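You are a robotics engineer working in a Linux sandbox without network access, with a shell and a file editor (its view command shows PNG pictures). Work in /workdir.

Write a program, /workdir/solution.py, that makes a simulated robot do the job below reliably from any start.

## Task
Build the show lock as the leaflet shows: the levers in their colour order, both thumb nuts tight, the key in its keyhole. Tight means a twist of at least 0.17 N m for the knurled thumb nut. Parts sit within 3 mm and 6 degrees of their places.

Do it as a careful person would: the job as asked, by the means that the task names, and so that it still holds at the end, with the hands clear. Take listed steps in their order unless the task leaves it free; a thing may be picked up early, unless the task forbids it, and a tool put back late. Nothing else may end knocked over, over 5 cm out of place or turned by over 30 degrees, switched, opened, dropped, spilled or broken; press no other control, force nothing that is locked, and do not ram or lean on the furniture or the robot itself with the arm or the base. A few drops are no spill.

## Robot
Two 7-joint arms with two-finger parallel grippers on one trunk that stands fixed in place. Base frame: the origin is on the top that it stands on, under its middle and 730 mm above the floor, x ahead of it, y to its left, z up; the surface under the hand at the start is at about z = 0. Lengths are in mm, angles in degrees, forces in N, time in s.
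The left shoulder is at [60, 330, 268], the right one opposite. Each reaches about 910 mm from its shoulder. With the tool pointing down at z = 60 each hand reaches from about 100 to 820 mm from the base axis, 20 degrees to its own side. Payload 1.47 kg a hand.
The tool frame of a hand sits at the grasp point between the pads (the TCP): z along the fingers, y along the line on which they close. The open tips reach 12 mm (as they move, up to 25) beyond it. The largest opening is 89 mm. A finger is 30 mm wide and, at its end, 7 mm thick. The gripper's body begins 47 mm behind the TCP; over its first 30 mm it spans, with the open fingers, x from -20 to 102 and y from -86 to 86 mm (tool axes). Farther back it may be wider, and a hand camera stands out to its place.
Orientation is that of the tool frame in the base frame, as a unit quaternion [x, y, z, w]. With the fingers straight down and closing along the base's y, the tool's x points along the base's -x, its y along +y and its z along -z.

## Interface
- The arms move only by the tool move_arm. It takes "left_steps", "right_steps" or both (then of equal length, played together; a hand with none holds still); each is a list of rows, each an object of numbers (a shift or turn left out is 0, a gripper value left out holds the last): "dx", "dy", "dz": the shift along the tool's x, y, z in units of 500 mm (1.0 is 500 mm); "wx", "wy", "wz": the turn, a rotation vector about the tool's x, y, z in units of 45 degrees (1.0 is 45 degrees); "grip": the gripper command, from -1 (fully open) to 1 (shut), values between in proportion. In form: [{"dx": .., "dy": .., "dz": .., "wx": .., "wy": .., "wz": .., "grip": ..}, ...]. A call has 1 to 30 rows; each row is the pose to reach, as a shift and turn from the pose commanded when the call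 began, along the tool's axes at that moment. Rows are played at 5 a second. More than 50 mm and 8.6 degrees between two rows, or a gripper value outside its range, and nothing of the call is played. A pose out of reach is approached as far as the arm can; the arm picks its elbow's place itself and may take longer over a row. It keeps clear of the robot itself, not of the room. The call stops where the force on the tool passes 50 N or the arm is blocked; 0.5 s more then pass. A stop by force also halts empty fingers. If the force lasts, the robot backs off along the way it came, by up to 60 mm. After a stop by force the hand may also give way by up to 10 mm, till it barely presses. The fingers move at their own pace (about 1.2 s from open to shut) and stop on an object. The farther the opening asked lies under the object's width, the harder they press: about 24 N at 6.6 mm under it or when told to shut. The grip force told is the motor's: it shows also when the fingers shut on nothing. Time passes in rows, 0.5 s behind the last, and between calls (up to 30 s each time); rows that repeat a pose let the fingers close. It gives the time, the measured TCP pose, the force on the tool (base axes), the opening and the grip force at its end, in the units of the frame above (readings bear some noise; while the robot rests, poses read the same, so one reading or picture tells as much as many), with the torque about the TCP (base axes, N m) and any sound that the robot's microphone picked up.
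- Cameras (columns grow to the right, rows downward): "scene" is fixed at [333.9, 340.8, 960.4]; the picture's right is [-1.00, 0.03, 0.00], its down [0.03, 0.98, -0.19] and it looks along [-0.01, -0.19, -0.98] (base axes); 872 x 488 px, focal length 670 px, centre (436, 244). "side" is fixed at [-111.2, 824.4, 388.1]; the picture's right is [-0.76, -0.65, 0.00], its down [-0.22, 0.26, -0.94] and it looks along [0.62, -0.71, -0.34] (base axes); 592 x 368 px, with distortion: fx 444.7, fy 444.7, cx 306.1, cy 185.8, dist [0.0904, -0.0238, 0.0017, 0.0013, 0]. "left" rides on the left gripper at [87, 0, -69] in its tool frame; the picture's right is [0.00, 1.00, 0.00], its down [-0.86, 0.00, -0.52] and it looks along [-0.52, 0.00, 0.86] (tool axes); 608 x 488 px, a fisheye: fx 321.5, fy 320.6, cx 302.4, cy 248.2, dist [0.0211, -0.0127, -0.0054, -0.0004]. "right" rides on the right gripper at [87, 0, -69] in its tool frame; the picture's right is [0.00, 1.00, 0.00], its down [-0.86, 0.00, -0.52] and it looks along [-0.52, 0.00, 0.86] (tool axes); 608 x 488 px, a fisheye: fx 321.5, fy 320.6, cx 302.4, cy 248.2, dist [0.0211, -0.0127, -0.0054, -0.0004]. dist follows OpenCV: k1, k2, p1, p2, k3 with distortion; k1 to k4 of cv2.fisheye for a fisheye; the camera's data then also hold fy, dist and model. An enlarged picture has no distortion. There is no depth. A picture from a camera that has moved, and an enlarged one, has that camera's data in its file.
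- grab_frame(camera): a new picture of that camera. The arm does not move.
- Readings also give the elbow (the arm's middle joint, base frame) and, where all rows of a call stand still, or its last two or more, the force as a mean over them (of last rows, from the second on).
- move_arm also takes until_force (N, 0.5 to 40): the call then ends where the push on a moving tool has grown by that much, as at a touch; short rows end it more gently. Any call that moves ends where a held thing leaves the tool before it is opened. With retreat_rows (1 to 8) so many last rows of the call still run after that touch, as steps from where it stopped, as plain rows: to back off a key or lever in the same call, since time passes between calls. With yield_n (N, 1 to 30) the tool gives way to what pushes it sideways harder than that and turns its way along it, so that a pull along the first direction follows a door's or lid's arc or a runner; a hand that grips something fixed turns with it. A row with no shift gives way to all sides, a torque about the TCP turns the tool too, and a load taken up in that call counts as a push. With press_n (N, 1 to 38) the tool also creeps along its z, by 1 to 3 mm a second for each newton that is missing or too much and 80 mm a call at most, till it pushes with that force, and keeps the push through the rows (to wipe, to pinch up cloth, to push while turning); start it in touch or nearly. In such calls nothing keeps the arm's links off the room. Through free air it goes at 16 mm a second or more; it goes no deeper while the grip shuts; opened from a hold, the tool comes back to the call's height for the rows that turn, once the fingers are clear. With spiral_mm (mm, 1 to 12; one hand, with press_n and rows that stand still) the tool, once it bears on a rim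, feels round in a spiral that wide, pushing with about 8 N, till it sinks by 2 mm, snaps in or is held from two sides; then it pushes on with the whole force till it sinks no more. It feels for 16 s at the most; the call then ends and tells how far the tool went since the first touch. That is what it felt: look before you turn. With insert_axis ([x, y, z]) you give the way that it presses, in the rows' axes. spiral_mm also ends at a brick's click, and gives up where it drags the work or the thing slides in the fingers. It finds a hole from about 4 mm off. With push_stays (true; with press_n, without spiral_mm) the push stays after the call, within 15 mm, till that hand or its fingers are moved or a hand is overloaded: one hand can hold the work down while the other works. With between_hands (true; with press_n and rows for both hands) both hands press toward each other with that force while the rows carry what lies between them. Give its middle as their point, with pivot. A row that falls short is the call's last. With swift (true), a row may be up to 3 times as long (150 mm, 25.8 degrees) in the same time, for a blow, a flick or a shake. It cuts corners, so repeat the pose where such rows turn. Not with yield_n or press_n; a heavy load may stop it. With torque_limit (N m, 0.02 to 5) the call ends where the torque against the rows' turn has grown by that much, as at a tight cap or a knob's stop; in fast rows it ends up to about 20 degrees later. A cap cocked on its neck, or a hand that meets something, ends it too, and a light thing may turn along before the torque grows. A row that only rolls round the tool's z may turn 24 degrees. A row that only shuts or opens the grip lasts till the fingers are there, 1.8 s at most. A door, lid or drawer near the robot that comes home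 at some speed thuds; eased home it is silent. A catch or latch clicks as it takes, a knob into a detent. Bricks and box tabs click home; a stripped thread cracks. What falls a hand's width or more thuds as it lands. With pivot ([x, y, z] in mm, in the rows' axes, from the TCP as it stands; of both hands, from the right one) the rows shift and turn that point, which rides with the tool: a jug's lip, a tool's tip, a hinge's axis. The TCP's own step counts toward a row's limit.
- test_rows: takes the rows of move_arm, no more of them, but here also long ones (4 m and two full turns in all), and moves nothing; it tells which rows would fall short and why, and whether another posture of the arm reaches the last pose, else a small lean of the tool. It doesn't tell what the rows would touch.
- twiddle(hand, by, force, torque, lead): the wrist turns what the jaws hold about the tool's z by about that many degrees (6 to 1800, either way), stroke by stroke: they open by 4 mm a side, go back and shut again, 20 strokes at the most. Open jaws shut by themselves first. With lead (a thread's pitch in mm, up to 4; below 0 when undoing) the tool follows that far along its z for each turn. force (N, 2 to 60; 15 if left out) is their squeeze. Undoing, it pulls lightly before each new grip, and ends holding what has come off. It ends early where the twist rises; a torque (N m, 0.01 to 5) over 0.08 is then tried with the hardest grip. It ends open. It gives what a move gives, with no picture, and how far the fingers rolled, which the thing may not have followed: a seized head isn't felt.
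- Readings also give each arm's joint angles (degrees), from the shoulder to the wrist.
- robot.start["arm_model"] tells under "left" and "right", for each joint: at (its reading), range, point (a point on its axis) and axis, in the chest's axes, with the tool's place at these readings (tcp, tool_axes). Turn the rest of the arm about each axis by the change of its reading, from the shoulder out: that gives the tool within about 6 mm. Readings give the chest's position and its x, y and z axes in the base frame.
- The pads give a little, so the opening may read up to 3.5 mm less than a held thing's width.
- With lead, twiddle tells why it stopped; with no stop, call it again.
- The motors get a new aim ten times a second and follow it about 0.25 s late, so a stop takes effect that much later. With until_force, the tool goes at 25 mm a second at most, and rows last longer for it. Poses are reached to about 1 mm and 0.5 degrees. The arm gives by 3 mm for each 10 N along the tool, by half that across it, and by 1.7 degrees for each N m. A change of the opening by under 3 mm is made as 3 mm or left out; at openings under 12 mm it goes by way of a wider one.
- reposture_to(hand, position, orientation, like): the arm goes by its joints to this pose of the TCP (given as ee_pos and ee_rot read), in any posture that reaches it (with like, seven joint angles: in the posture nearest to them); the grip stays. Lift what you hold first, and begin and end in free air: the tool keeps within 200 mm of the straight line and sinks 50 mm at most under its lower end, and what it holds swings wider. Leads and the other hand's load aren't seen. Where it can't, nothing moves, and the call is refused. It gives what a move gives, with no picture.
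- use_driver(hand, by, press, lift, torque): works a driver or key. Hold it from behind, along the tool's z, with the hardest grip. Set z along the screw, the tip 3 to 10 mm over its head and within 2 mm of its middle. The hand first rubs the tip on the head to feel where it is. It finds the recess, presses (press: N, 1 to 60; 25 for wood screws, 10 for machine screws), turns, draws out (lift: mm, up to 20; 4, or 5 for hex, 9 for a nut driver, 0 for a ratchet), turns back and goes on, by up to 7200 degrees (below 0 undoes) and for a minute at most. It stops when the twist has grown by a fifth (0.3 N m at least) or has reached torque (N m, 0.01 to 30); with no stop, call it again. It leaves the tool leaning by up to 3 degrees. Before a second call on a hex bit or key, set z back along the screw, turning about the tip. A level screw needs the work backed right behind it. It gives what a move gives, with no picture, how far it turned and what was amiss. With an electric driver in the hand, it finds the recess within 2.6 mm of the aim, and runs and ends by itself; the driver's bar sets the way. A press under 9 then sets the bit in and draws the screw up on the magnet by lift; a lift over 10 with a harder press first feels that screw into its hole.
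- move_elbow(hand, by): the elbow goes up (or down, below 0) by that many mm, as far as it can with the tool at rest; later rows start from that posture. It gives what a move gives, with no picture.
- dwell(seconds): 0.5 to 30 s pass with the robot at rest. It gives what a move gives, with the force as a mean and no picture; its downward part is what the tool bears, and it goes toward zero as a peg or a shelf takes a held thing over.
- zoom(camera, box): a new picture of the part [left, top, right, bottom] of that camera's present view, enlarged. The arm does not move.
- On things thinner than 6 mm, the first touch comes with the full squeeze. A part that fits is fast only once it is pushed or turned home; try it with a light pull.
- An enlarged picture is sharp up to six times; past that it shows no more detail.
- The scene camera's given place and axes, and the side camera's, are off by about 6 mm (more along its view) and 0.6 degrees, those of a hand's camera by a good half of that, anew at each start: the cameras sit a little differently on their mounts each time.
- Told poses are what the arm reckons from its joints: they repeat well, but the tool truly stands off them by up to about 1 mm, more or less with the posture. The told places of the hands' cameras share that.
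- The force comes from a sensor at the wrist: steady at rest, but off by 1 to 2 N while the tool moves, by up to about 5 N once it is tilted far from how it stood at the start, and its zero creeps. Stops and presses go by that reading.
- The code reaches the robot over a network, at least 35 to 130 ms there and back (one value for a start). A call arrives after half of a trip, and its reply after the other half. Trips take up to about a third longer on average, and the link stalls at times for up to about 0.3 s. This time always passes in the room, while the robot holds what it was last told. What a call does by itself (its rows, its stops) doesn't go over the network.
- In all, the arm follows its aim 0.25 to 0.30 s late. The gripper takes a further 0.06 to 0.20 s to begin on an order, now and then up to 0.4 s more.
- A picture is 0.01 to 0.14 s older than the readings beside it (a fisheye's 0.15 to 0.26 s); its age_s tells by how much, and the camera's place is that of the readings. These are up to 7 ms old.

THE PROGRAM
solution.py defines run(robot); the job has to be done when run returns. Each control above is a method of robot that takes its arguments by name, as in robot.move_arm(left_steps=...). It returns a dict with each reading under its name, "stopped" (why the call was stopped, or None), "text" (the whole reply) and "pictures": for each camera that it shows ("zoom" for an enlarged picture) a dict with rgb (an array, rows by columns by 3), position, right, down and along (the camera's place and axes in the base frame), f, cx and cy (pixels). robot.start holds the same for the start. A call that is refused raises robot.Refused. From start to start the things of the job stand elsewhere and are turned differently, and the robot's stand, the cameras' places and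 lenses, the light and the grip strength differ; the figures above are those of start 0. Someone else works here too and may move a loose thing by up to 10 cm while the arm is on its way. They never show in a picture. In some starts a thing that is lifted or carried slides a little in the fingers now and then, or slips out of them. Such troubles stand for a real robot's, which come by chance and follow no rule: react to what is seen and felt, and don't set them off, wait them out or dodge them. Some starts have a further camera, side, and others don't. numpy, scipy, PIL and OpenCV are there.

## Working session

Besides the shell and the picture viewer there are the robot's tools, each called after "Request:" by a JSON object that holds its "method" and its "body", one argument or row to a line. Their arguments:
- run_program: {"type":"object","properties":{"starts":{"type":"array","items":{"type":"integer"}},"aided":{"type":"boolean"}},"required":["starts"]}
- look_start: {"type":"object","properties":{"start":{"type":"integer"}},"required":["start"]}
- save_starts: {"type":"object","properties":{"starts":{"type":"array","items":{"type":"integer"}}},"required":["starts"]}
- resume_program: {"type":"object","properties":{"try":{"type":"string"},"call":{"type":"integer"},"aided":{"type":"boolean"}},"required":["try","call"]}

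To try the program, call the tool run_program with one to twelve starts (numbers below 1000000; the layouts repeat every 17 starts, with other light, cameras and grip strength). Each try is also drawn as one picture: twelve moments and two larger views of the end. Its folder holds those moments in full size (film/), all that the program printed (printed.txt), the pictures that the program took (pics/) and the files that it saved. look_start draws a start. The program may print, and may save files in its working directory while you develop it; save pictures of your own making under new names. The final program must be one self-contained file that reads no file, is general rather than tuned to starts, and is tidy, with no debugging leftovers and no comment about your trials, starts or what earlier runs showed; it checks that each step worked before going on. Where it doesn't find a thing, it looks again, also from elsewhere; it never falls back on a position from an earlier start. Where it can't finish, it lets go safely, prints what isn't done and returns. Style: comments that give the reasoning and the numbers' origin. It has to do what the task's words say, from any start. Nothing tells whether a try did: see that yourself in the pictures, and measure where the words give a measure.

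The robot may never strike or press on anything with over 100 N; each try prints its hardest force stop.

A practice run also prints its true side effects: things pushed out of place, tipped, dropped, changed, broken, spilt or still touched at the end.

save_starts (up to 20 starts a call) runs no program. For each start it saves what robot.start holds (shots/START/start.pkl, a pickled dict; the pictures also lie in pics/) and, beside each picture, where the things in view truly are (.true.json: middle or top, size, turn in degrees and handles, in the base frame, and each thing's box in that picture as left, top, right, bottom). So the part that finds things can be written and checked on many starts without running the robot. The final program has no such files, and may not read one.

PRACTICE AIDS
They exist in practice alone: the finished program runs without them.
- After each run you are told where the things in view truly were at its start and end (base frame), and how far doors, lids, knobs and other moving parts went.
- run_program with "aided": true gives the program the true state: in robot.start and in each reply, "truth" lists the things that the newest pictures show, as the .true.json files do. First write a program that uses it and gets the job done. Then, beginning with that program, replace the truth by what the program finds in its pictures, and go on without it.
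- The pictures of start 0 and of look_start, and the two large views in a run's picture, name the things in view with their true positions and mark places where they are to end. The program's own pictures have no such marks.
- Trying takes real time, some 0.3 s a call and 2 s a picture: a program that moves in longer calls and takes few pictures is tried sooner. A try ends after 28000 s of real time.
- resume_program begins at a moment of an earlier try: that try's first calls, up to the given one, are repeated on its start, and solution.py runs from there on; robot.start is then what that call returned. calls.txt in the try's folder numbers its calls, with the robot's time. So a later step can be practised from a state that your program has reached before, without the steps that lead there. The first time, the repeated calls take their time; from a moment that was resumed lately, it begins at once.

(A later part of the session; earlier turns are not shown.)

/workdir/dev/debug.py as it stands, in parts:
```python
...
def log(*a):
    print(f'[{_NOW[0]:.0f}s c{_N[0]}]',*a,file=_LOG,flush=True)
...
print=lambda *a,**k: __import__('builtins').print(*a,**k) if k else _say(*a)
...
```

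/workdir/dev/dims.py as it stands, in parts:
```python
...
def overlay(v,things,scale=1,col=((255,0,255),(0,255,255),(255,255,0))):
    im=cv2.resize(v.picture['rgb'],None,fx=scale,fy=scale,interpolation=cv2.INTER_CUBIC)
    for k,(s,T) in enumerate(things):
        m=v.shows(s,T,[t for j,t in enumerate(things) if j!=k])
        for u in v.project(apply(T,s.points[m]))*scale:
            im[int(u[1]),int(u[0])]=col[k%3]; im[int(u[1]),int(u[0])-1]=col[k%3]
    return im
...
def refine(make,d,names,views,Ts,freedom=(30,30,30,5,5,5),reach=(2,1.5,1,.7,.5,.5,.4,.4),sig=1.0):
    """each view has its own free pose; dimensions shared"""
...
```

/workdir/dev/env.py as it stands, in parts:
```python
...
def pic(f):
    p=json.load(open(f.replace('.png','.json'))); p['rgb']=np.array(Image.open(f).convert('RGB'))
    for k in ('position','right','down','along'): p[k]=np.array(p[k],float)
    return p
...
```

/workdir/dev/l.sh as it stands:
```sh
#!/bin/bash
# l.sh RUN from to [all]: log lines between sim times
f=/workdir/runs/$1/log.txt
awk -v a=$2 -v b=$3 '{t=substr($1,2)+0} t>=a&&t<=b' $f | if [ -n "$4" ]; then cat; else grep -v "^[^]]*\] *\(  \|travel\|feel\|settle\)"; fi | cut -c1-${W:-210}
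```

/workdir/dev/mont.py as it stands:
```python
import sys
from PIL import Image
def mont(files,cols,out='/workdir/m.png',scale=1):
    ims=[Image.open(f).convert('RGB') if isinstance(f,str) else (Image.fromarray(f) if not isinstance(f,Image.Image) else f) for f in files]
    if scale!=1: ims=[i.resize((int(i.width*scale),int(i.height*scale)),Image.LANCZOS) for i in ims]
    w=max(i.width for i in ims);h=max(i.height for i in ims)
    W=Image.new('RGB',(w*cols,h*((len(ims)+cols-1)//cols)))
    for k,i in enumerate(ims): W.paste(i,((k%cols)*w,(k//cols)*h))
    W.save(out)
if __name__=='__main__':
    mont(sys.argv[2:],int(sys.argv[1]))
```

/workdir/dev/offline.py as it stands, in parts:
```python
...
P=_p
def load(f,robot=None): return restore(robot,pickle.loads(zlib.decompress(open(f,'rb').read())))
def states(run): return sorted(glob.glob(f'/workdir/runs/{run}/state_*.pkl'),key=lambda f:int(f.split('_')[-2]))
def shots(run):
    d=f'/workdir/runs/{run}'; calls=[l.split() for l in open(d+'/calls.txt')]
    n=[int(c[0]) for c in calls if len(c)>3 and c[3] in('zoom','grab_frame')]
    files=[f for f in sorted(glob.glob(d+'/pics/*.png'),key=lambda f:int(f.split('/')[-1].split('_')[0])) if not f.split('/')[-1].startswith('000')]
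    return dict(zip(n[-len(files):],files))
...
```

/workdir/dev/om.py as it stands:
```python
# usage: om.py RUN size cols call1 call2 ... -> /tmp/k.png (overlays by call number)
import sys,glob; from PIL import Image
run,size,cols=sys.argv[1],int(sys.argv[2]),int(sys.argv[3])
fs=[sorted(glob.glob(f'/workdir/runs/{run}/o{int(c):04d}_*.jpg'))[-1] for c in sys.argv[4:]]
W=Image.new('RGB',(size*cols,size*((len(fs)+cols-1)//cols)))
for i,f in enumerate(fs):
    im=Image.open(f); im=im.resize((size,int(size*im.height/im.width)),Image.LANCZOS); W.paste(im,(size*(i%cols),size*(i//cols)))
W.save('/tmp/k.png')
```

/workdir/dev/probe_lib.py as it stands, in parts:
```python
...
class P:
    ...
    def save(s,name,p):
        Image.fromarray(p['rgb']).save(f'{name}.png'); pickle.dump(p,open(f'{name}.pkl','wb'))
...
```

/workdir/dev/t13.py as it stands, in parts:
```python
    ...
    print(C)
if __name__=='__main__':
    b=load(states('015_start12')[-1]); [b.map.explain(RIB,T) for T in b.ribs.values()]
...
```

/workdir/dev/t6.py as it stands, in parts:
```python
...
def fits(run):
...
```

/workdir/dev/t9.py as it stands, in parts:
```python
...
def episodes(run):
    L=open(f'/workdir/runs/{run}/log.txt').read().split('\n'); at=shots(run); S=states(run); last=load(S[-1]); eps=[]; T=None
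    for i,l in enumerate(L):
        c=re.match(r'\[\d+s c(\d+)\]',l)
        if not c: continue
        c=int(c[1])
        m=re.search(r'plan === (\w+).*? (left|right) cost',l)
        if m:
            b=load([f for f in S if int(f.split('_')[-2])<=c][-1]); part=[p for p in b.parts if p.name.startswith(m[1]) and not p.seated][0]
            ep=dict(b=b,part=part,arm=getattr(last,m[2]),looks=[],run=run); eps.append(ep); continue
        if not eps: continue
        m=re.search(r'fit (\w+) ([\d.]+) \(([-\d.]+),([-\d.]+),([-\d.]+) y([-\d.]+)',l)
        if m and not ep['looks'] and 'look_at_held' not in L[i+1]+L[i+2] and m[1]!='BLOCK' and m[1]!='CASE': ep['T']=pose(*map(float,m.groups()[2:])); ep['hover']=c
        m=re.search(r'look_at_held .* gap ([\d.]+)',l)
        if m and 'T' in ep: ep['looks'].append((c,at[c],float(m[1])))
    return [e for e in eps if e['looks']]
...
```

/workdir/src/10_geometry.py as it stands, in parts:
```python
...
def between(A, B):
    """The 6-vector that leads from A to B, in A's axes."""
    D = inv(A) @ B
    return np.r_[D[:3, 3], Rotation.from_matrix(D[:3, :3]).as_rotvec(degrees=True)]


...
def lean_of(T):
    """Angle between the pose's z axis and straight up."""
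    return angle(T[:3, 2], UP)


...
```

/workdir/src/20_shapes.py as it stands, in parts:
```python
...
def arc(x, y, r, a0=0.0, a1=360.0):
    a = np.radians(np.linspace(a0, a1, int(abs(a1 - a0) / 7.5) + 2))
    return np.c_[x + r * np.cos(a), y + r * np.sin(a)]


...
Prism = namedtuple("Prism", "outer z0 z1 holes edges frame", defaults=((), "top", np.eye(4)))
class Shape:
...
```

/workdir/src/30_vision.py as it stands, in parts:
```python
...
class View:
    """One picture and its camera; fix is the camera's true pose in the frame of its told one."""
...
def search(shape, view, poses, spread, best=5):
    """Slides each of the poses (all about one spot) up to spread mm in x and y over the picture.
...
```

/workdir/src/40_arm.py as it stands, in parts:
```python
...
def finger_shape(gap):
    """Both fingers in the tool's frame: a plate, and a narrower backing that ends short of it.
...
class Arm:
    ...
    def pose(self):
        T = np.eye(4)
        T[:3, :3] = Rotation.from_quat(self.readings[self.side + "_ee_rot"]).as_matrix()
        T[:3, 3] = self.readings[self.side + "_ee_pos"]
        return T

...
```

View /tmp/k.png

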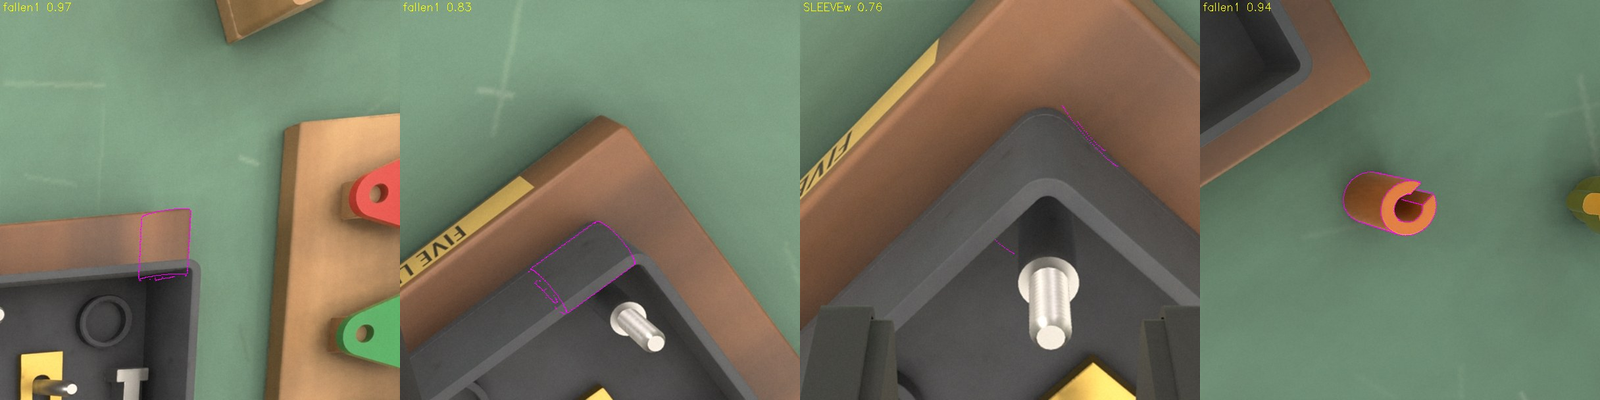

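```bash
cd /workdir && echo "--- 15"; W=260 dev/l.sh 018_start15 1085 1200 all | grep -v "test:\|travel" | sed 's/TOUCH.*way, there//' | head -48
```

```text
--- 15
[1087s c613] settle [-0.05  0.18  0.49 -0.1  -0.04  0.27]
[1088s c615]   fit NUT 0.66 (238.6,388.5,0.1 y-1.7 l0.3)
[1088s c615]   fit NUT 0.98 (241.1,389.4,2.4 y-0.9 l0.9)
[1088s c615] look_at_held nut change [ 3.25  0.19 -2.35 -0.02 -0.85 -0.88] gap 22.8
[1099s c619]   fit NUT 0.99 (282.4,61.8,117.9 y-67.7 l0.7)
[1099s c619] look_at_held nut change [ 0.24 -0.16  0.14  0.09 -0.63 -1.63] gap 22.8
[1099s c620]   fit CASE 0.86 (263.3,111.0,-0.0 y-89.2 l0.0)
[1103s c622] feel left -0.54 off [-0.77 -0.01 -0.54 -0.06 -0.03 -0.22] F [0.5, -0.8, -0.8]
[1104s c624]   fit NUT 0.98 (283.8,60.5,64.9 y-70.8 l0.2)
[1104s c624] look_at_held nut change [-0.    0.12 -0.16  0.03  0.05  1.31] gap 22.8
[1104s c625]   fit CASE 0.83 (263.1,111.4,-0.0 y-89.3 l0.0)
[1107s c627] settle [ 0.08 -0.44 -0.36 -0.09 -0.05 -0.13]
[1108s c628]    move_arm {'until_force': 4} | stopped in row 3 (left hand): TOUCH line, as far along as the tool got [280.8, 64.1, 92.2] F [0.4, -0.9, -0.5] M [0.18, 0.05, 0.03] gap 22.8
[1108s c628] feel left 10.14 off [-0.36 -0.04 10.13  0.   -0.   -0.  ] F [0.4, -0.9, -0.5]
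[1110s c631]   fit NUT 0.99 (282.7,62.5,64.8 y-69.8 l0.1)
[1110s c631] look_at_held nut change [ 0.04  0.05  0.1   0.04 -0.05  0.33] gap 22.8
[1110s c632]   fit CASE 0.87 (263.4,111.3,-0.0 y-89.5 l0.0)
[1112s c633] settle [ 0.02 -0.39 -0.22 -0.05 -0.02  0.07]
[1113s c634]    move_arm {'until_force': 4} | stopped in row 3 (left hand): TOUCH line, as far along as the tool got [280.8, 64.1, 92.3] F [0.5, -0.7, 0.1] M [0.13, 0.06, 0.02] gap 22.8
[1113s c634] feel left 10.18 off [-0.14  0.01 10.18  0.   -0.   -0.  ] F [0.5, -0.7, 0.1]
[1114s c635]    move_arm {'until_force': 10} | stopped in row 4 (left hand): TOUCH line, as far along as the tool got [280.8, 64.1, 92.2] F [0.2, -0.5, 0.4] M [0.15, 0.03, 0.02] gap 22.8
[1114s c635] feel left 10.08 off [-0.28  0.02 10.08  0.   -0.   -0.  ] F [0.2, -0.5, 0.4]
[1117s c638]   fit NUT 1.00 (282.9,61.3,64.9 y-69.2 l0.1)
[1117s c638] look_at_held nut change [ 0.05  0.01 -0.15  0.03 -0.09 -0.28] gap 22.8
[1117s c639]   fit CASE 0.85 (263.3,111.4,-0.0 y-89.5 l0.1)
[1118s c640] settle [ 0.21  0.46 -0.32 -0.06 -0.01  0.  ]
[1120s c641]    move_arm {'until_force': 4} | stopped in row 3 (left hand): TOUCH line, as far along as the tool got [281.9, 64.0, 91.9] F [0.5, -0.7, -0.1] M [0.12, 0.04, 0.02] gap 22.8
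[1120s c641] feel left 9.80 off [-0.29 -0.12  9.8   0.   -0.   -0.  ] F [0.5, -0.7, -0.1]
[1121s c642]    move_arm {'until_force': 10} | stopped in row 3 (left hand): TOUCH line, as far along as the tool got [281.8, 64.0, 91.8] F [0.6, -0.7, 0.0] M [0.14, 0.05, 0.02] gap 22.8
[1121s c642] feel left 9.70 off [-0.21 -0.06  9.7   0.   -0.   -0.  ] F [0.6, -0.7, 0.0]
[1123s c645]   fit NUT 1.00 (283.8,61.1,65.0 y-71.1 l0.1)
[1123s c645] look_at_held nut change [ 0.05  0.19 -0.18 -0.03 -0.09  1.63] gap 22.8
[1123s c646]   fit CASE 0.79 (263.1,111.3,-0.0 y-89.2 l0.1)
[1125s c647] settle [ 0.04 -0.39  0.08 -0.07  0.1   0.31]
[1126s c648]    move_arm {'until_force': 4} | stopped in row 3 (left hand): TOUCH line, as far along as the tool got [280.5, 64.8, 92.1] F [0.3, -0.3, 0.2] M [0.14, 0.01, 0.03] gap 22.8
[1126s c648] feel left 10.15 off [-0.64 -0.02 10.13  0.    0.   -0.  ] F [0.3, -0.3, 0.2]
[1128s c649]    move_arm {'until_force': 10} | stopped in row 4 (left hand): TOUCH line, as far along as the tool got [280.6, 64.4, 92.1] F [0.2, -0.6, 0.0] M [0.14, 0.0, 0.02] gap 22.8
[1128s c649] feel left 10.15 off [-0.65 -0.17 10.13  0.    0.   -0.  ] F [0.2, -0.6, 0.0]
[1130s c652]   fit NUT 0.99 (282.8,61.9,64.9 y-66.4 l0.1)
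[1130s c652] look_at_held nut change [-0.03 -0.2  -0.01  0.02  0.14 -2.5 ] gap 22.8
[1130s c653]   fit CASE 0.84 (263.2,111.5,-0.1 y-89.4 l0.1)
[1133s c655] settle [ 0.24  0.59 -0.29 -0.04 -0.07  0.2 ]
[1134s c656]    move_arm {'until_force': 4} | stopped in row 3 (left hand): TOUCH line, as far along as the tool got [281.0, 64.6, 91.7] F [0.3, -0.4, 0.1] M [0.12, -0.01, 0.02] gap 22.8
[1134s c656] feel left 9.81 off [-0.38  0.32  9.8  -0.   -0.    0.  ] F [0.3, -0.4, 0.1]
[1136s c657]    move_arm {'until_force': 10} | stopped in row 4 (left hand): TOUCH line, as far along as the tool got [281.0, 64.5, 91.7] F [0.1, -0.6, 0.6] M [0.14, 0.0, 0.02] gap 22.8
[1136s c657] feel left 9.81 off [-0.35 -0.04  9.8  -0.   -0.    0.  ] F [0.1, -0.6, 0.6]
[1138s c660]   fit NUT 0.99 (282.7,61.6,65.0 y-68.5 l0.1)
[1138s c660] look_at_held nut change [ 0.02  0.   -0.15  0.02 -0.   -0.71] gap 22.8
```

```bash
cd /workdir && grep -h "calibrate" runs/018_start15/log.txt | cut -c1-200; W=200 dev/l.sh 018_start15 700 860 all | grep  "fit CASE\|calib\|find_case\|plan " | head -40; echo; W=220 dev/l.sh 018_start15 1060 1090 all | grep -v "test:" | head; W=220 dev/l.sh 018_start15 1140 1260 | head -20; grep "look_at_held" runs/018_start15/log.txt | awk '{t=substr($1,2)+0} t>800' | cut -c1-120 | head -12
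```

```text
[80s c48] calibrate left fix [-4.65  0.21 10.37  0.27 -0.09 -0.01] case (263.8,111.0,0.2 y-89.9 l0.1)
[784s c522] calibrate TROUBLE the right camera could not be calibrated on the case
[784s c522] PRINT Another attempt is needed: the right camera could not be calibrated on the case.
[837s c549] calibrate right fix [-2.57 -3.82  2.3  -0.29 -0.13 -0.08] case (264.2,111.0,0.1 y-90.0 l0.4)
[718s c482]   fit CASE 0.97 (264.0,110.4,0.0 y-89.8 l0.0)
[723s c487]   fit CASE 0.96 (264.1,110.3,0.0 y-89.9 l0.0)
[736s c496]   fit CASE 0.89 (264.1,110.7,0.0 y-90.0 l0.1)
[759s c506]   fit CASE 0.51 (261.9,116.1,9.5 y-90.0 l0.2)
[766s c510]   fit CASE 0.65 (267.1,112.1,3.1 y-90.2 l1.2)
[772s c514]   fit CASE 0.77 (266.4,108.1,2.7 y-89.9 l0.6)
[778s c518]   fit CASE 0.80 (262.6,108.0,3.4 y-90.0 l0.3)
[784s c522]   fit CASE 0.56 (260.8,111.9,6.9 y-89.9 l0.2)
[784s c522] calibrate TROUBLE the right camera could not be calibrated on the case
[784s c522] PRINT Another attempt is needed: the right camera could not be calibrated on the case.
[790s c527]   fit CASE 0.23 (230.4,73.1,0.7 y-164.7 l0.0)
[790s c527]   fit CASE 0.21 (229.9,76.3,-2.3 y-169.0 l0.0)
[790s c527]   fit CASE 0.43 (230.3,111.5,4.1 y-90.2 l0.2)
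[790s c527]   fit CASE 0.26 (230.3,70.5,-3.9 y-167.7 l0.2)
[790s c527]   fit CASE 0.12 (179.8,146.7,0.1 y-117.1 l0.0)
[790s c527]   fit CASE 0.07 (156.0,214.3,2.4 y-52.6 l0.1)
[790s c527]   fit CASE 0.39 (260.9,65.5,4.0 y-90.1 l0.2)
[790s c527]   fit CASE 0.26 (268.8,64.5,2.5 y-79.7 l0.1)
[790s c527]   fit CASE 0.87 (261.0,111.5,3.7 y-90.1 l0.0)
[790s c527]   fit CASE 0.36 (264.3,113.5,-0.4 y-95.2 l0.0)
[790s c527]   fit CASE 0.35 (261.1,151.9,3.9 y-90.0 l0.2)
[790s c527]   fit CASE 0.24 (262.3,146.4,1.8 y-87.2 l0.1)
[790s c527]   fit CASE 0.42 (319.3,65.0,1.6 y-90.1 l0.1)
[790s c527]   fit CASE 0.32 (317.5,50.6,4.3 y-88.9 l0.1)
[790s c527]   fit CASE 0.43 (318.5,111.3,4.4 y-90.2 l0.4)
[790s c527]   fit CASE 0.26 (325.5,114.8,0.4 y-82.7 l0.1)
[790s c527]   fit CASE 0.22 (315.9,165.0,0.2 y-97.3 l0.1)
[790s c527]   fit CASE 0.22 (325.5,149.5,2.8 y-91.5 l0.1)
[790s c528]   fit CASE 0.70 (260.7,111.7,3.8 y-90.0 l0.1)
[790s c528] find_case (260.7,111.7,3.8 y-90.0 l0.1)
[812s c533]   fit CASE 0.75 (264.1,114.5,3.9 y-90.0 l0.2)
[818s c537]   fit CASE 0.69 (267.5,112.2,2.5 y-90.3 l0.7)
[825s c541]   fit CASE 0.77 (266.3,108.2,2.7 y-89.9 l0.6)
[831s c545]   fit CASE 0.80 (262.4,107.8,3.1 y-90.1 l0.2)
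[837s c549]   fit CASE 0.70 (260.9,111.8,3.6 y-90.0 l1.1)
[837s c549] calibrate right fix [-2.57 -3.82  2.3  -0.29 -0.13 -0.08] case (264.2,111.0,0.1 y-90.0 l0.4)
[840s c552] plan === nut (154.9,156.0,0.0 y-0.7 l0.0) right cost 1.1 gap 33.0 pick [ 79. 495.  30. -20.   0.  -0.   0.] place [ 71. 521.  80.  -1.]

[1061s c596] travel right [-25. 401. 331. -23.] J [ 24. -21. -40. 116. -14.  81.  35.] elbow [  10. -389.  555.]
[1063s c597]    reposture_to {'hand': 'right', 'position': [422.4231148146599, -499.1473046962798, 330.0], 'like': [-25.0, -20.0, 0.0, 120.0, 0.0, 75.0, 22.430164504709126], 'orientation': [0.9155567549086455, -0.4021887
[1064s c599] travel left [ 55. 400. 330. -45.] J [-160.   35.  124.  114.  -29.   87.  -19.] elbow [-61. 421. 524.]
[1068s c600]    reposture_to {'hand': 'left', 'position': [289.85470016211536, 657.1931955805858, 330.0], 'like': [-54.90829835671557, -20.0, 0.0, 120.0, 0.0, 75.0, -44.695702132484485], 'orientation': [0.996031287883796
[1069s c603] plan === nut (238.0,388.8,-0.0 y2.7 l0.0) left cost 9.2 gap 33.0 pick [ 18. 188.  30.   4.   0.  -0.   0.] place [-50. 350.  81.   1.]
[1075s c605] travel left [ 18. 189. 143.   5.] J [-34. -63.  18. 174.  16.  69.  -9.] elbow [-130.  183.  444.]
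[1076s c607]   fit NUT 0.92 (238.4,388.7,0.1 y-1.7 l0.0)
[1083s c610] feel left -0.81 off [ 0.02  0.31 -0.81 -0.21 -0.06 -0.31] F [0.3, -0.6, -0.3]
[1087s c613] settle [-0.05  0.18  0.49 -0.1  -0.04  0.27]
[1088s c615]   fit NUT 0.66 (238.6,388.5,0.1 y-1.7 l0.3)
[1145s c666] install TROUBLE the nut does not go in
[1145s c666] PRINT Another attempt is needed: the nut does not go in.
[1149s c669] free_place (220.0,-20.0,0.0 y-90.0 l0.0)(220.0,-20.0,0.0 y-90.0 l0.0)
[1162s c674] recover done
[1170s c679] plan === nut (220.0,-20.0,0.0 y-90.0 l0.0) left cost 1.1 gap 33.0 pick [-65. 385.  30.  -5.   0.   0.  -0.] place [-50. 349.  81. -19.]
[1185s c690] look_at_held nut change [-0.3   0.41 -0.01  0.02  0.01  0.33] gap 22.8
[1193s c694] look_at_held nut change [ 0.04  0.03  1.01  0.01 -0.07  0.04] gap 22.8
[1197s c699] look_at_held nut change [ 0.02  0.09 -0.54 -0.02 -0.05 -0.07] gap 22.8
[859s c563] look_at_held nut change [ 0.51 -0.11  0.04 -0.02 -0.03 -0.14] gap 23.6
[868s c567] look_at_held nut change [ 1.03  0.06  0.23 -0.09 -2.86  0.03] gap 23.6
[872s c572] look_at_held nut change [ 0.21 -0.16  0.35  0.02 -0.5  -0.86] gap 23.6
[882s c581] look_at_held nut change [ 1.47 -0.2  -0.23 -0.08 -4.16 -1.79] gap 22.8
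[1088s c615] look_at_held nut change [ 3.25  0.19 -2.35 -0.02 -0.85 -0.88] gap 22.8
[1099s c619] look_at_held nut change [ 0.24 -0.16  0.14  0.09 -0.63 -1.63] gap 22.8
[1104s c624] look_at_held nut change [-0.    0.12 -0.16  0.03  0.05  1.31] gap 22.8
[1110s c631] look_at_held nut change [ 0.04  0.05  0.1   0.04 -0.05  0.33] gap 22.8
[1117s c638] look_at_held nut change [ 0.05  0.01 -0.15  0.03 -0.09 -0.28] gap 22.8
[1123s c645] look_at_held nut change [ 0.05  0.19 -0.18 -0.03 -0.09  1.63] gap 22.8
[1130s c652] look_at_held nut change [-0.03 -0.2  -0.01  0.02  0.14 -2.5 ] gap 22.8
[1138s c660] look_at_held nut change [ 0.02  0.   -0.15  0.02 -0.   -0.71] gap 22.8
```

```bash
cd /workdir && python3 dev/om.py 018_start15 500 3 615 624 690 && cat src/25_parts.py | sed -n 1,71p
```

```text
# ---------------------------------------------------------------------------------------
# The lock. The case's frame: middle of its board on the table, x toward the notched wall
# ---------------------------------------------------------------------------------------

FLOOR, RIM, COVER_TOP, STUD_TOP = 22.7, 46.7, 50.75, 62.0
PIVOT, FOLLOWER_SEAT, KEYWAY = (-22, 2), (-45, 26), (2, -27)
STUDS = (-50, -32), (50, 19.5)


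def case_shape():
    wall = outline([64, -9.6], [61.1, -9.6], arc(58.7, -40.7, 2.4, 0, -90),
                   arc(-58.7, -40.7, 2.4, -90, -180), arc(-58.7, 40.7, 2.4, 180, 90),
                   arc(58.7, 40.7, 2.4, 90, 0), arc(58.7, 40.7, 5.3, 0, 90),
                   arc(-58.7, 40.7, 5.3, 90, 180), arc(-58.7, -40.7, 5.3, 180, 270),
                   arc(58.7, -40.7, 5.3, 270, 360))
    fittings = [Prism(arc(*FOLLOWER_SEAT, 9.6), FLOOR, 26.2, [arc(*FOLLOWER_SEAT, 7.8)]),
                Prism(outline(arc(*KEYWAY, 10.4, -72, 252), arc(*KEYWAY, 8.1, 247, -67)),
                      FLOOR, 26.7),
                Prism(arc(*PIVOT, 3), FLOOR, 44, edges=""),
                Prism(arc(*PIVOT, 1.85), FLOOR, 46.5)]
    fittings += [Prism(arc(4, y, 1.15), FLOOR, 32.9) for y in (27.4, 38.6)]
    for stud in STUDS:
        fittings += [Prism(arc(*stud, 4.7), FLOOR, 46.9),
                     Prism(arc(*stud, 3), FLOOR, STUD_TOP - 1.5, edges=""),
                     Prism(arc(*stud, 2), FLOOR, STUD_TOP)]
    return Shape(Prism(rect(-84.75, 84.75, -61.75, 61.75), 0, 19.05),
                 Prism(rect(-64, 64, -46, 46, 5.3), 19.05, FLOOR, edges="foot"),
                 Prism(wall, FLOOR, RIM), Prism(rect(61.1, 64, 13.6, 25.3), FLOOR, RIM),
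                 *fittings, spacing=1.5)


CASE = case_shape()
LATCH = Shape(Prism(outline([-51, -5.8], [-46.2, -5.8], [-46.2, -2.85], [23.1, -2.85],
                            [23.1, 2.85], [-46.2, 2.85], [-46.2, 5.8], [-51, 5.8]), 0, 8),
              Prism(outline([23.1, -6.7], [51, -6.7], [51, -5.1], [41, 6.7], [23.1, 6.7]), 0, 20),
              spacing=0.7)
BOLT = Shape(Prism(outline([-56, -8], arc(-20, -10, 5, 156, 24), [18.5, -8], [18.5, 8], [-56, 8]),
                   0, 3.55, [rect(-47.5, -28.5, -3.5, 3.5, 3.49)]),
             Prism(rect(18.5, 55.85, -10.8, 10.8), 0.6, 20.55, edges="top foot"),
             Prism(rect(-5, -0.9, -2.35, 2.35), 0, 21.5), spacing=0.8)
FOLLOWER = Shape(Prism(arc(0, 0, 6.7), 0, 9.3, edges="foot"),
                 Prism(outline(arc(0, 0, 9.5, -71.3, 71.3), arc(0, 11, 3.05, 0, 180),
                               arc(0, 0, 9.5, 108.7, 251.3), arc(0, -11, 3.05, 180, 360)),
                       9.3, 16.2, edges="top foot"),
                 Prism(arc(0, 0, 6.8), 16.2, 32, [rect(-4, 4, -4, 4)]), spacing=0.5)
SLEEVE = Shape(Prism(outline(arc(0, 0, 7.5, -72.1, 252.1), arc(0, 0, 3.85, 233, -53)), 0, 23,
                     edges="top foot"), spacing=0.4)
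LEVER = Shape(Prism(outline(arc(-21, 0, 8.47, 110, 250), [-4.5, -15], arc(25.9, -11.9, 3.1, -90, 0),
                            arc(25.9, 11.9, 3.1, 0, 90), [-4.5, 15]), 0, 3,
                    [arc(-21, 0, 3.48), rect(4.5, 11.45, -9.15, 5.65),
                     rect(16.5, 23.45, -9.15, 5.65)]), spacing=0.7)
COLLAR = Shape(Prism(arc(0, 0, 7.5), 0.4, 4.6, [arc(0, 0, 3.45)], "top foot"), spacing=0.4)
COVER = Shape(Prism(rect(-64, 64, -46, 46, 5.15), 0, 3.95,
                    [arc(*FOLLOWER_SEAT, 7.8), keyhole(*KEYWAY, 4.2, 5.1, 12.55),
                     *(arc(*stud, 3.72) for stud in STUDS)], "top foot"),
              Prism(arc(-4, 10, 7), 3.95, 18.6, edges=""),
              Prism(arc(-4, 10, 8.47), 18.6, 22.05, edges="top foot"))
NUT = Shape(Prism(arc(0, 0, 7), 0, 4, [arc(0, 0, 3.15)], ""),
            Prism(arc(0, 0, 11.5), 4, 13, [arc(0, 0, 3.15)]), spacing=0.5)
KEY = Shape(Prism(arc(0, 0, 3), 0, 53, edges="foot sides"),
            Prism(rect(-1.2, 1.2, -11.7, -2), 6, 17.5, edges=""),
            Prism(arc(0, 0, 12.9), -2, 2, [arc(0, 0, 6)], "top foot under sides",
                  pose(z=64.5, pitch=90)), spacing=0.6)

# What the parts wait on: the key in a block, each lever on a rib of the rack.
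BLOCK = Shape(Prism(rect(-22, 22, -22, 22, 3.2), 0, 30, [keyhole(0, 3.85, 3.6, 3.65, 12.35)]),
              spacing=0.8)
KEY_IN_BLOCK = pose(0, 4.1, 6, roll=2)
RIB = Shape(Prism(rect(-42, 42, -30, 30), 0, 8), Prism(rect(-27, 27, -7, 7), 8, 18))
```

View /tmp/k.png

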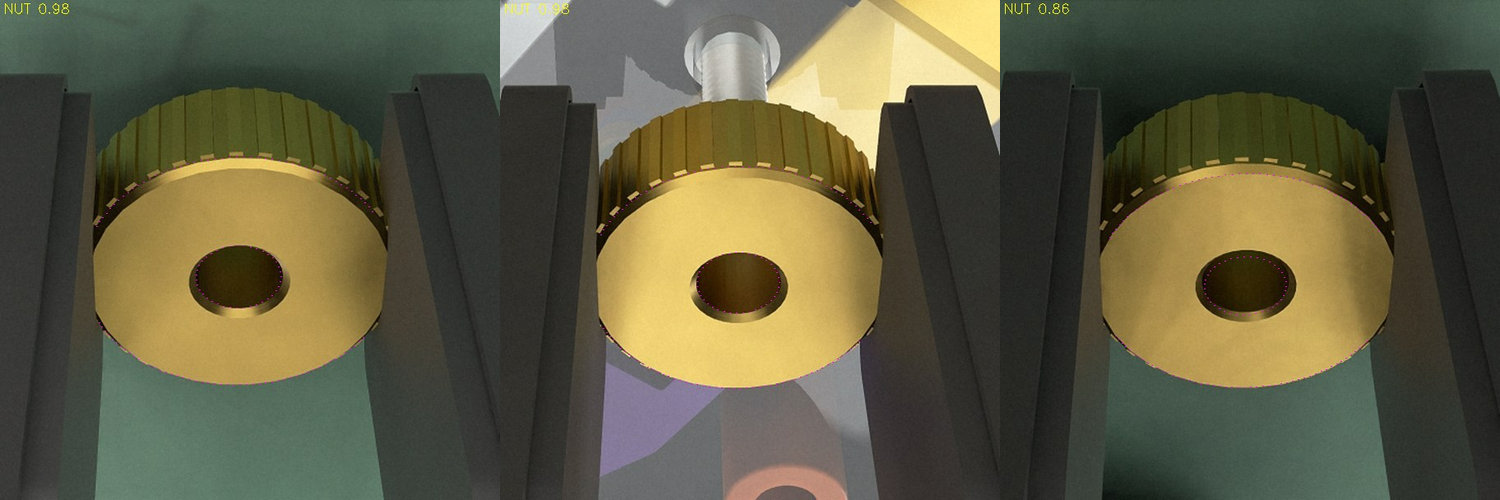

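```bash
cd /workdir && cat dev/offline.py dev/env.py dev/dims.py; sed -n 1,181p src/20_shapes.py
```

```text
from env import *
import zlib,re
_src=open('/workdir/dev/debug.py').read()
exec(_src[_src.index('def _all(s)'):_src.index('_install=')],globals())
exec(_src[_src.index('def _p(T)'):_src.index('def _overlay')],globals())
P=_p
def load(f,robot=None): return restore(robot,pickle.loads(zlib.decompress(open(f,'rb').read())))
def states(run): return sorted(glob.glob(f'/workdir/runs/{run}/state_*.pkl'),key=lambda f:int(f.split('_')[-2]))
def shots(run):
    d=f'/workdir/runs/{run}'; calls=[l.split() for l in open(d+'/calls.txt')]
    n=[int(c[0]) for c in calls if len(c)>3 and c[3] in('zoom','grab_frame')]
    files=[f for f in sorted(glob.glob(d+'/pics/*.png'),key=lambda f:int(f.split('/')[-1].split('_')[0])) if not f.split('/')[-1].startswith('000')]
    return dict(zip(n[-len(files):],files))
np.set_printoptions(suppress=True,linewidth=200,precision=2)
import sys,glob,json,pickle
sys.path.insert(0,'/workdir/dev')
for f in sorted(glob.glob('/workdir/src/*.py')): exec(compile(open(f).read(),f,'exec'))
from mont import mont
from PIL import Image
def pic(f):
    p=json.load(open(f.replace('.png','.json'))); p['rgb']=np.array(Image.open(f).convert('RGB'))
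    for k in ('position','right','down','along'): p[k]=np.array(p[k],float)
    return p
def truth(s):
    T={}
    for f in glob.glob(f'/workdir/shots/{s%17}/pics/*.true.json'):
        for t in json.load(open(f))['things']: T[(t['name'],tuple(t['centre']))]=t
    return list(T.values())
def overlay(v,things,scale=1,col=((255,0,255),(0,255,255),(255,255,0))):
    im=cv2.resize(v.picture['rgb'],None,fx=scale,fy=scale,interpolation=cv2.INTER_CUBIC)
    for k,(s,T) in enumerate(things):
        m=v.shows(s,T,[t for j,t in enumerate(things) if j!=k])
        for u in v.project(apply(T,s.points[m]))*scale:
            im[int(u[1]),int(u[0])]=col[k%3]; im[int(u[1]),int(u[0])-1]=col[k%3]
    return im
"""joint fit of model dimensions + camera fix + per view arm error"""
import sys,pickle,numpy as np,cv2
from numpy.linalg import inv
from collections import namedtuple
from scipy.spatial.transform import Rotation
for f in ('10_geometry','20_shapes','30_vision'): exec(open(f'/workdir/src/{f}.py').read())
from mont import mont
def L(n): return pickle.load(open(f'/workdir/runs/{n}.pkl','rb'))
def overlay(v,things,scale=1,col=((255,0,255),(0,255,255),(255,255,0))):
    im=cv2.resize(v.picture['rgb'],None,fx=scale,fy=scale,interpolation=cv2.INTER_CUBIC)
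    for k,(s,T) in enumerate(things):
        m=v.shows(s,T,[t for j,t in enumerate(things) if j!=k])
        for u in v.project(apply(T,s.points[m]))*scale:
            im[int(u[1]),int(u[0])]=col[k%3]; im[int(u[1]),int(u[0])-1]=col[k%3]
    return im
def samples(make,d,ref=None):
    # edge points with the counts of ref so that they can be differenced
    s=make(d); return s
def refine(make,d,names,views,Ts,freedom=(30,30,30,5,5,5),reach=(2,1.5,1,.7,.5,.5,.4,.4),sig=1.0):
    """each view has its own free pose; dimensions shared"""
    d=dict(d); Ts=list(Ts); pri=list(Ts); d0=dict(d); nv=len(views); nd=len(names)
    for span in reach:
        s=make(d); ds=[]
        for n in names:
            for e in (0.01,-0.01,0.002,-0.002):
                s2=make({**d,n:d[n]+e})
                if len(s2.points)==len(s.points): break
            ds.append((s2.points-s.points)/e)
        JJ=[];M=[]
        for i,(v,T) in enumerate(zip(views,Ts)):
            m=v.shows(s,T); P=apply(T,s.points[m]); nrm,miss=find_edges(v,P,s.tangents[m]@T[:3,:3].T,span); uv=v.project(P)
            J=np.zeros((len(P),6*nv+nd))
            for k in range(6): J[:,6*i+k]=((v.project(apply(T@step(.01*np.eye(6)[k]),s.points[m]))-uv)*nrm).sum(1)*100
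            for k in range(nd): J[:,6*nv+k]=((v.project(apply(T,s.points[m]+.01*ds[k][m]))-uv)*nrm).sum(1)*100
            f=np.isfinite(miss); JJ.append(J[f]);M.append(miss[f])
        J=np.vstack(JJ);M=np.concatenate(M); S=np.diag(1/np.square(np.r_[np.tile(freedom,nv),np.full(nd,sig)]))
        off=np.r_[np.concatenate([between(a,b) for a,b in zip(pri,Ts)]),[d[n]-d0[n] for n in names]]
        mv=np.zeros(J.shape[1])
        for _ in range(5):
            w=1/(1+((M-J@mv)/(.35*span))**2)**2/.2**2
            H=(J.T*w)@J+S; mv=np.linalg.solve(H,(J.T*w)@M-S@off)
        Ts=[T@step(mv[6*i:6*i+6]) for i,T in enumerate(Ts)]
        for k,n in enumerate(names): d[n]+=mv[6*nv+k]
    sd=np.sqrt(np.diag(inv(H)))[6*nv:]
    print('med miss %.3f'%np.median(np.abs(M-J@mv)),' '.join(f'{n}={d[n]:.2f}({sd[k]:.2f})' for k,n in enumerate(names)))
    return d,Ts
# ---------------------------------------------------------------------------------------
# Shapes: stacks of prisms, whose edges are matched with the pictures
# ---------------------------------------------------------------------------------------

def arc(x, y, r, a0=0.0, a1=360.0):
    a = np.radians(np.linspace(a0, a1, int(abs(a1 - a0) / 7.5) + 2))
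    return np.c_[x + r * np.cos(a), y + r * np.sin(a)]


def rect(x0, x1, y0, y1, r=0.0):
    return np.vstack([arc(x1 - r, y0 + r, r, -90, 0), arc(x1 - r, y1 - r, r, 0, 90),
                      arc(x0 + r, y1 - r, r, 90, 180), arc(x0 + r, y0 + r, r, 180, 270)])


def outline(*pieces):
    return np.vstack(pieces).astype(float)


def keyhole(x, y, r, width, length):
    """A round hole with a slot that runs toward -y."""
    a = np.degrees(np.arcsin(width / 2 / r))
    return outline(arc(x, y, r, a - 90, 270 - a),
                   [x - width / 2, y - length], [x + width / 2, y - length])


def at_height(points, z):
    return np.c_[points, np.full(len(points), z)]


def rim_edges(line, z, spacing):
    """Rows of point, tangent, outward normal and 1, which marks an edge as sharp."""
    sides = np.roll(line, -1, 0) - line
    lengths = np.linalg.norm(sides, axis=1)
    ends = np.cumsum(lengths)
    count = max(12, int(ends[-1] / spacing))
    s = (np.arange(count) + 0.5) * ends[-1] / count
    i = np.searchsorted(ends, s)
    t = sides[i] / lengths[i, None]
    xy = line[i] + t * (s - ends[i] + lengths[i])[:, None]
    return np.c_[at_height(xy, z), at_height(t, 0), at_height(t[:, ::-1] * [1, -1], 0), np.ones(count)]


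def side_edges(line, z0, z1, spacing):
    """The same for lines up the sides; a blunt one shows only to an eye that grazes it."""
    line = line[np.linalg.norm(np.roll(line, -1, 0) - line, axis=1) > 1e-6]
    after = unit(np.roll(line, -1, 0) - line)
    before = np.roll(after, 1, 0)
    bend = np.linalg.norm(after - before, axis=1) / 2
    rest = np.c_[np.tile([0, 0, 1], (len(line), 1)),
                 at_height(unit(after + before)[:, ::-1] * [1, -1], 0), np.where(bend > 0.25, 1, bend)]
    return np.vstack([np.c_[at_height(line, z), rest] for z in np.arange(z0 + 0.5, z1, spacing)])


# Outlines run anticlockwise. edges names those that show well from above: top, foot, sides.
Prism = namedtuple("Prism", "outer z0 z1 holes edges frame", defaults=((), "top", np.eye(4)))


class Shape:
    CELL = 0.25

    def __init__(self, *prisms, spacing=1.0):
        self.prisms, self.spacing = prisms, spacing
        self.blocks = [apply(p.frame, np.vstack([at_height(p.outer, p.z0), at_height(p.outer, p.z1)]))
                       for p in prisms]
        self.corners = np.vstack(self.blocks)
        self.low, self.high = self.corners.min(0), self.corners.max(0)
        self.centre = (self.low + self.high) / 2
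        self.radius = np.linalg.norm(self.corners - self.centre, axis=1).max()
        self._sample_edges()
        self._fill_cells()

    def _sample_edges(self):
        found = [np.zeros((0, 13))]
        for p in self.prisms:
            holes = [h[::-1] for h in p.holes]
            rims = {"top": ([p.outer, *holes], p.z1), "foot": ([p.outer], p.z0), "under": (holes, p.z0)}
            rows = [rim_edges(line, z, self.spacing) for name, (lines, z) in rims.items()
                    if name in p.edges for line in lines]
            if "sides" in p.edges:
                rows.append(side_edges(p.outer, p.z0, p.z1, self.spacing))
            for r in rows:
                # A probe lies just off the surface; if it can be seen, so can its edge.
                probes, R = r[:, :3] + 0.45 * r[:, 6:9] + [0, 0, 0.1], p.frame[:3, :3].T
                found.append(np.c_[apply(p.frame, r[:, :3]), r[:, 3:6] @ R, r[:, 6:9] @ R,
                                   apply(p.frame, probes), r[:, 9]])
        self.points, self.tangents, self.outward, self.probes, self.bend = np.split(
            np.vstack(found), (3, 6, 9, 12), axis=1)

    def _fill_cells(self):
        """For each cell of the plan: the heights between which there is material."""
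        self.origin = self.low[:2] - 1
        width, height = ((self.high[:2] + 1 - self.origin) / self.CELL).astype(int) + 1
        self.bottom = np.full((height, width), np.inf, np.float32)
        self.top = np.full((height, width), -np.inf, np.float32)
        for p, block in zip(self.prisms, self.blocks):
            pieces = [(p.outer, p.holes, p.z0, p.z1)]
            if lean_of(p.frame) > 1:
                # A prism on its side is filled with thin upright ones, one for each of its sides.
                a, b = np.split(block, 2)
                pieces = [(q[:, :2], (), *sorted((q[0, 2], block[:, 2].mean())))
                          for q in np.stack([a, np.roll(a, 1, 0), np.roll(b, 1, 0), b], 1)]
            for outer, holes, z0, z1 in pieces:
                mask = np.zeros((height, width), np.uint8)
                for line, value in [(outer, 1)] + [(h, 0) for h in holes]:
                    cells = np.round((line - self.origin) / self.CELL * 16).astype(np.int32)
                    cv2.fillPoly(mask, [cells], value, shift=4)
                self.bottom[mask > 0] = np.minimum(self.bottom[mask > 0], z0)
                self.top[mask > 0] = np.maximum(self.top[mask > 0], z1)

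    @cached_property
    def whole(self):
        """The shape with all its edges, for when it is seen from the side or from below."""
        return Shape(*(p._replace(edges="top foot under sides") for p in self.prisms),
                     spacing=self.spacing)

    def contains(self, points):
        cells = np.round((points[..., :2] - self.origin) / self.CELL).astype(int)
        i = np.clip(cells[..., 1], 0, self.top.shape[0] - 1)
        j = np.clip(cells[..., 0], 0, self.top.shape[1] - 1)
        return (points[..., 2] > self.bottom[i, j]) & (points[..., 2] < self.top[i, j])

    def hides(self, points, eye):
        """Which points this shape hides from the eye (both in the shape's frame)."""
        rays = eye - points
        rays[np.abs(rays) < 1e-9] = 1e-9
        a, b = (self.low - points) / rays, (self.high - points) / rays
        enter = np.maximum(np.minimum(a, b).max(1), 0)
        leave = np.minimum(np.maximum(a, b).min(1), 1)
        hidden = np.zeros(len(points), bool)
        hit = leave > enter
        t = enter[hit, None] + (leave - enter)[hit, None] * np.linspace(0.01, 0.99, 60)
        hidden[hit] = self.contains(points[hit, None] + t[..., None] * rays[hit, None]).any(1)
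        return hidden

    def shows(self, eye):
        """Which of its own edge points the eye sees, and not end on."""
        rays = unit(eye - self.points)
        across = np.linalg.norm(np.cross(rays, self.tangents), axis=1)
        seen = (across > 0.3) & (np.abs((rays * self.outward).sum(1)) < 1.01 * across * self.bend[:, 0])
        seen[seen] = ~self.hides(self.probes[seen], eye)
        return seen

    @cached_property
    def balance(self):
        """Its centre of mass."""
        i, j = np.nonzero(self.top > self.bottom)
        middles = np.c_[self.origin + np.c_[j, i] * self.CELL, (self.top[i, j] + self.bottom[i, j]) / 2]
        return np.average(middles, 0, self.top[i, j] - self.bottom[i, j])

    @cached_property
    def hull(self):
        return ConvexHull(self.corners - self.balance).equations

    def settles(self, down):
        """Which of its directions ends up pointing down if it is let go with this one down.

        It tips onto the face of its hull that lies under its centre of mass, again and again.
        """
        face = None
        while face != (face := np.argmin(self.hull[:, :3] @ down / self.hull[:, 3])):
            down = self.hull[face, :3]
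        return down

    def lowest(self, T):
        return apply(T, self.corners)[:, 2].min()

    def laid(self, T, down):
        """T, turned so that this direction of the shape points down, and set on the table."""
        axis = np.cross(T[:3, :3] @ down, -UP) + [1e-9, 0, 0]
        middle = pose(*apply(T, self.centre))
        T = middle @ step(np.r_[0, 0, 0, unit(axis) * angle(T[:3, :3] @ down, -UP)]) @ inv(middle) @ T
        return raised(T, -self.lowest(T))

    def settled(self, T):
        """A measured pose, rid of small errors if it is one at rest on the table."""
        down, resting = -T[2, :3], self.settles(-T[2, :3])
        if abs(self.lowest(T)) > 2:
            return T
        return self.laid(T, resting if angle(down, resting) < 60 / self.radius else down)
```

```bash
cd /workdir/dev && cat > t14.py <<'EOF'
from offline import *
src=open('dims.py').read(); exec(src[src.index('def refine'):])
def held_shots(run,name,NAME):
    """pictures of the part in the fingers: (call, view, fitted pose, lifted)"""
    sh=shots(run); st=states(run); out=[]; side='left'; lines=open(f'/workdir/runs/{run}/log.txt').read().split('\n')
    b=load(st[-1]); first=False
    for i,l in enumerate(lines):
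        if '] plan ===' in l: first=True
        m=re.match(r'\[\d+s c(\d+)\] look_at_held '+name+r' change .* gap ([\d.]+)',l)
        if m:
            c=int(m[1]); fits=[k for k in lines[i-3:i] if f'c{c}]   fit {NAME}' in k]
            v=list(map(float,re.search(r'\(([-\d.]+),([-\d.]+),([-\d.]+) y([-\d.]+)',fits[0]).groups()))
            p=pic(sh[c]); 
            side=[k for k in lines[:i] if '] travel ' in k][-1].split()[3]
            arm=getattr(b,side); tool=View(p).told@inv(arm.mount)
            out.append((c,View(p,arm.fix,[(finger_shape(float(m[2])),tool)]),pose(*v),not first,tool,float(m[2]))); first=False
    return out
if __name__=='__main__':
    V=[];T=[]
    for s in (3,6,8,9,11,12,13,14,15,16):
        for c,v,U,lifted,tool,gap in held_shots(f'018_start{s}','nut','NUT'):
            if not lifted and lean_of(tool)>175: V.append(v);T.append(U); print(s,c,P(U),gap)
    def make(d): return Shape(Prism(arc(0,0,7),0,4,[arc(0,0,3.15)],""),Prism(arc(0,0,d['r2']),4,d['z2'],[arc(0,0,d['h2'])]),Prism(arc(0,0,d['r1']),d['z2'],13,[arc(0,0,d['h1'])]),spacing=0.5)
    d=dict(r1=11.5,r2=12.2,z2=12.3,h1=3.85,h2=3.15)
    d,Ts=refine(make,d,list(d),V,T,freedom=(2,2,0.2,0.3,0.3,0.1),reach=(.6,.5,.4,.3,.3,.25,.25))
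    for a,b_ in zip(T,Ts): print(between(a,b_)[:3],end=' ')
    Image.fromarray(np.hstack([overlay(v,[(make(d),U)]) for v,U in list(zip(V,Ts))[::8]])).save('/tmp/k.png')
EOF
python3 t14.py
```

```text
3 511 (381.6,177.1,0.1 y0.6 l0.0) 22.8
3 545 (386.5,425.4,0.0 y2.6 l0.0) 23.7
6 574 (352.6,340.3,0.0 y0.0 l0.0) 23.0
6 606 (413.9,360.0,-0.0 y-1.5 l0.0) 24.2
8 610 (158.0,120.4,0.2 y-120.0 l0.0) 24.1
8 648 (532.1,333.4,0.2 y-1.2 l0.0) 24.1
9 616 (221.8,262.4,0.2 y-0.4 l0.0) 23.2
9 655 (422.9,272.2,0.1 y-0.2 l0.0) 23.6
11 480 (362.0,258.0,0.1 y4.3 l0.0) 22.6
11 534 (380.5,-0.2,0.0 y-0.1 l0.0) 24.2
11 568 (194.0,111.3,0.0 y-0.5 l0.0) 23.0
12 903 (334.4,274.4,0.1 y3.3 l0.0) 24.1
12 936 (337.8,427.4,0.2 y4.2 l0.0) 23.5
13 553 (411.6,163.8,0.0 y-0.2 l0.0) 24.1
13 585 (416.2,364.1,0.0 y0.2 l0.0) 24.1
14 815 (240.7,239.2,0.2 y44.2 l0.0) 23.2
14 856 (526.3,350.2,0.1 y-3.7 l0.0) 23.7
15 563 (155.6,157.3,0.2 y-2.5 l0.0) 23.6
15 615 (238.6,388.5,0.1 y-1.7 l0.0) 22.8
15 690 (218.6,-17.7,0.1 y-90.3 l0.0) 22.8
16 671 (302.5,318.9,0.1 y-0.9 l0.0) 22.8
16 705 (559.2,375.4,0.2 y0.2 l0.0) 23.8
med miss 0.014 r1=11.50(0.01) r2=12.04(0.01) z2=12.49(0.01) h1=3.86(0.01) h2=3.36(0.01)
[ 0.05 -0.01 -0.02] [-0.05 -0.08  0.  ] [-0.01  0.06  0.  ] [ 0.    0.02 -0.08] [ 0.02 -0.01 -0.11] [-0.06  0.03  0.01] [-0.    0.03  0.07] [0.03 0.01 0.09] [ 0.05 -0.04  0.04] [-0.04 -0.01  0.02] [-0.1   0.05 -0.02] [ 0.05 -0.06  0.05] [-0.06 -0.01 -0.1 ] [-0.08 -0.02 -0.06] [-0.14  0.11 -0.05] [-0.12  0.08 -0.04] [0.02 0.02 0.12] [-0.02 -0.01 -0.06] [-0.05 -0.09 -0.02] [ 0.07 -0.04  0.05] [ 0.09 -0.    0.08] [0.03 0.08 0.09] 
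```

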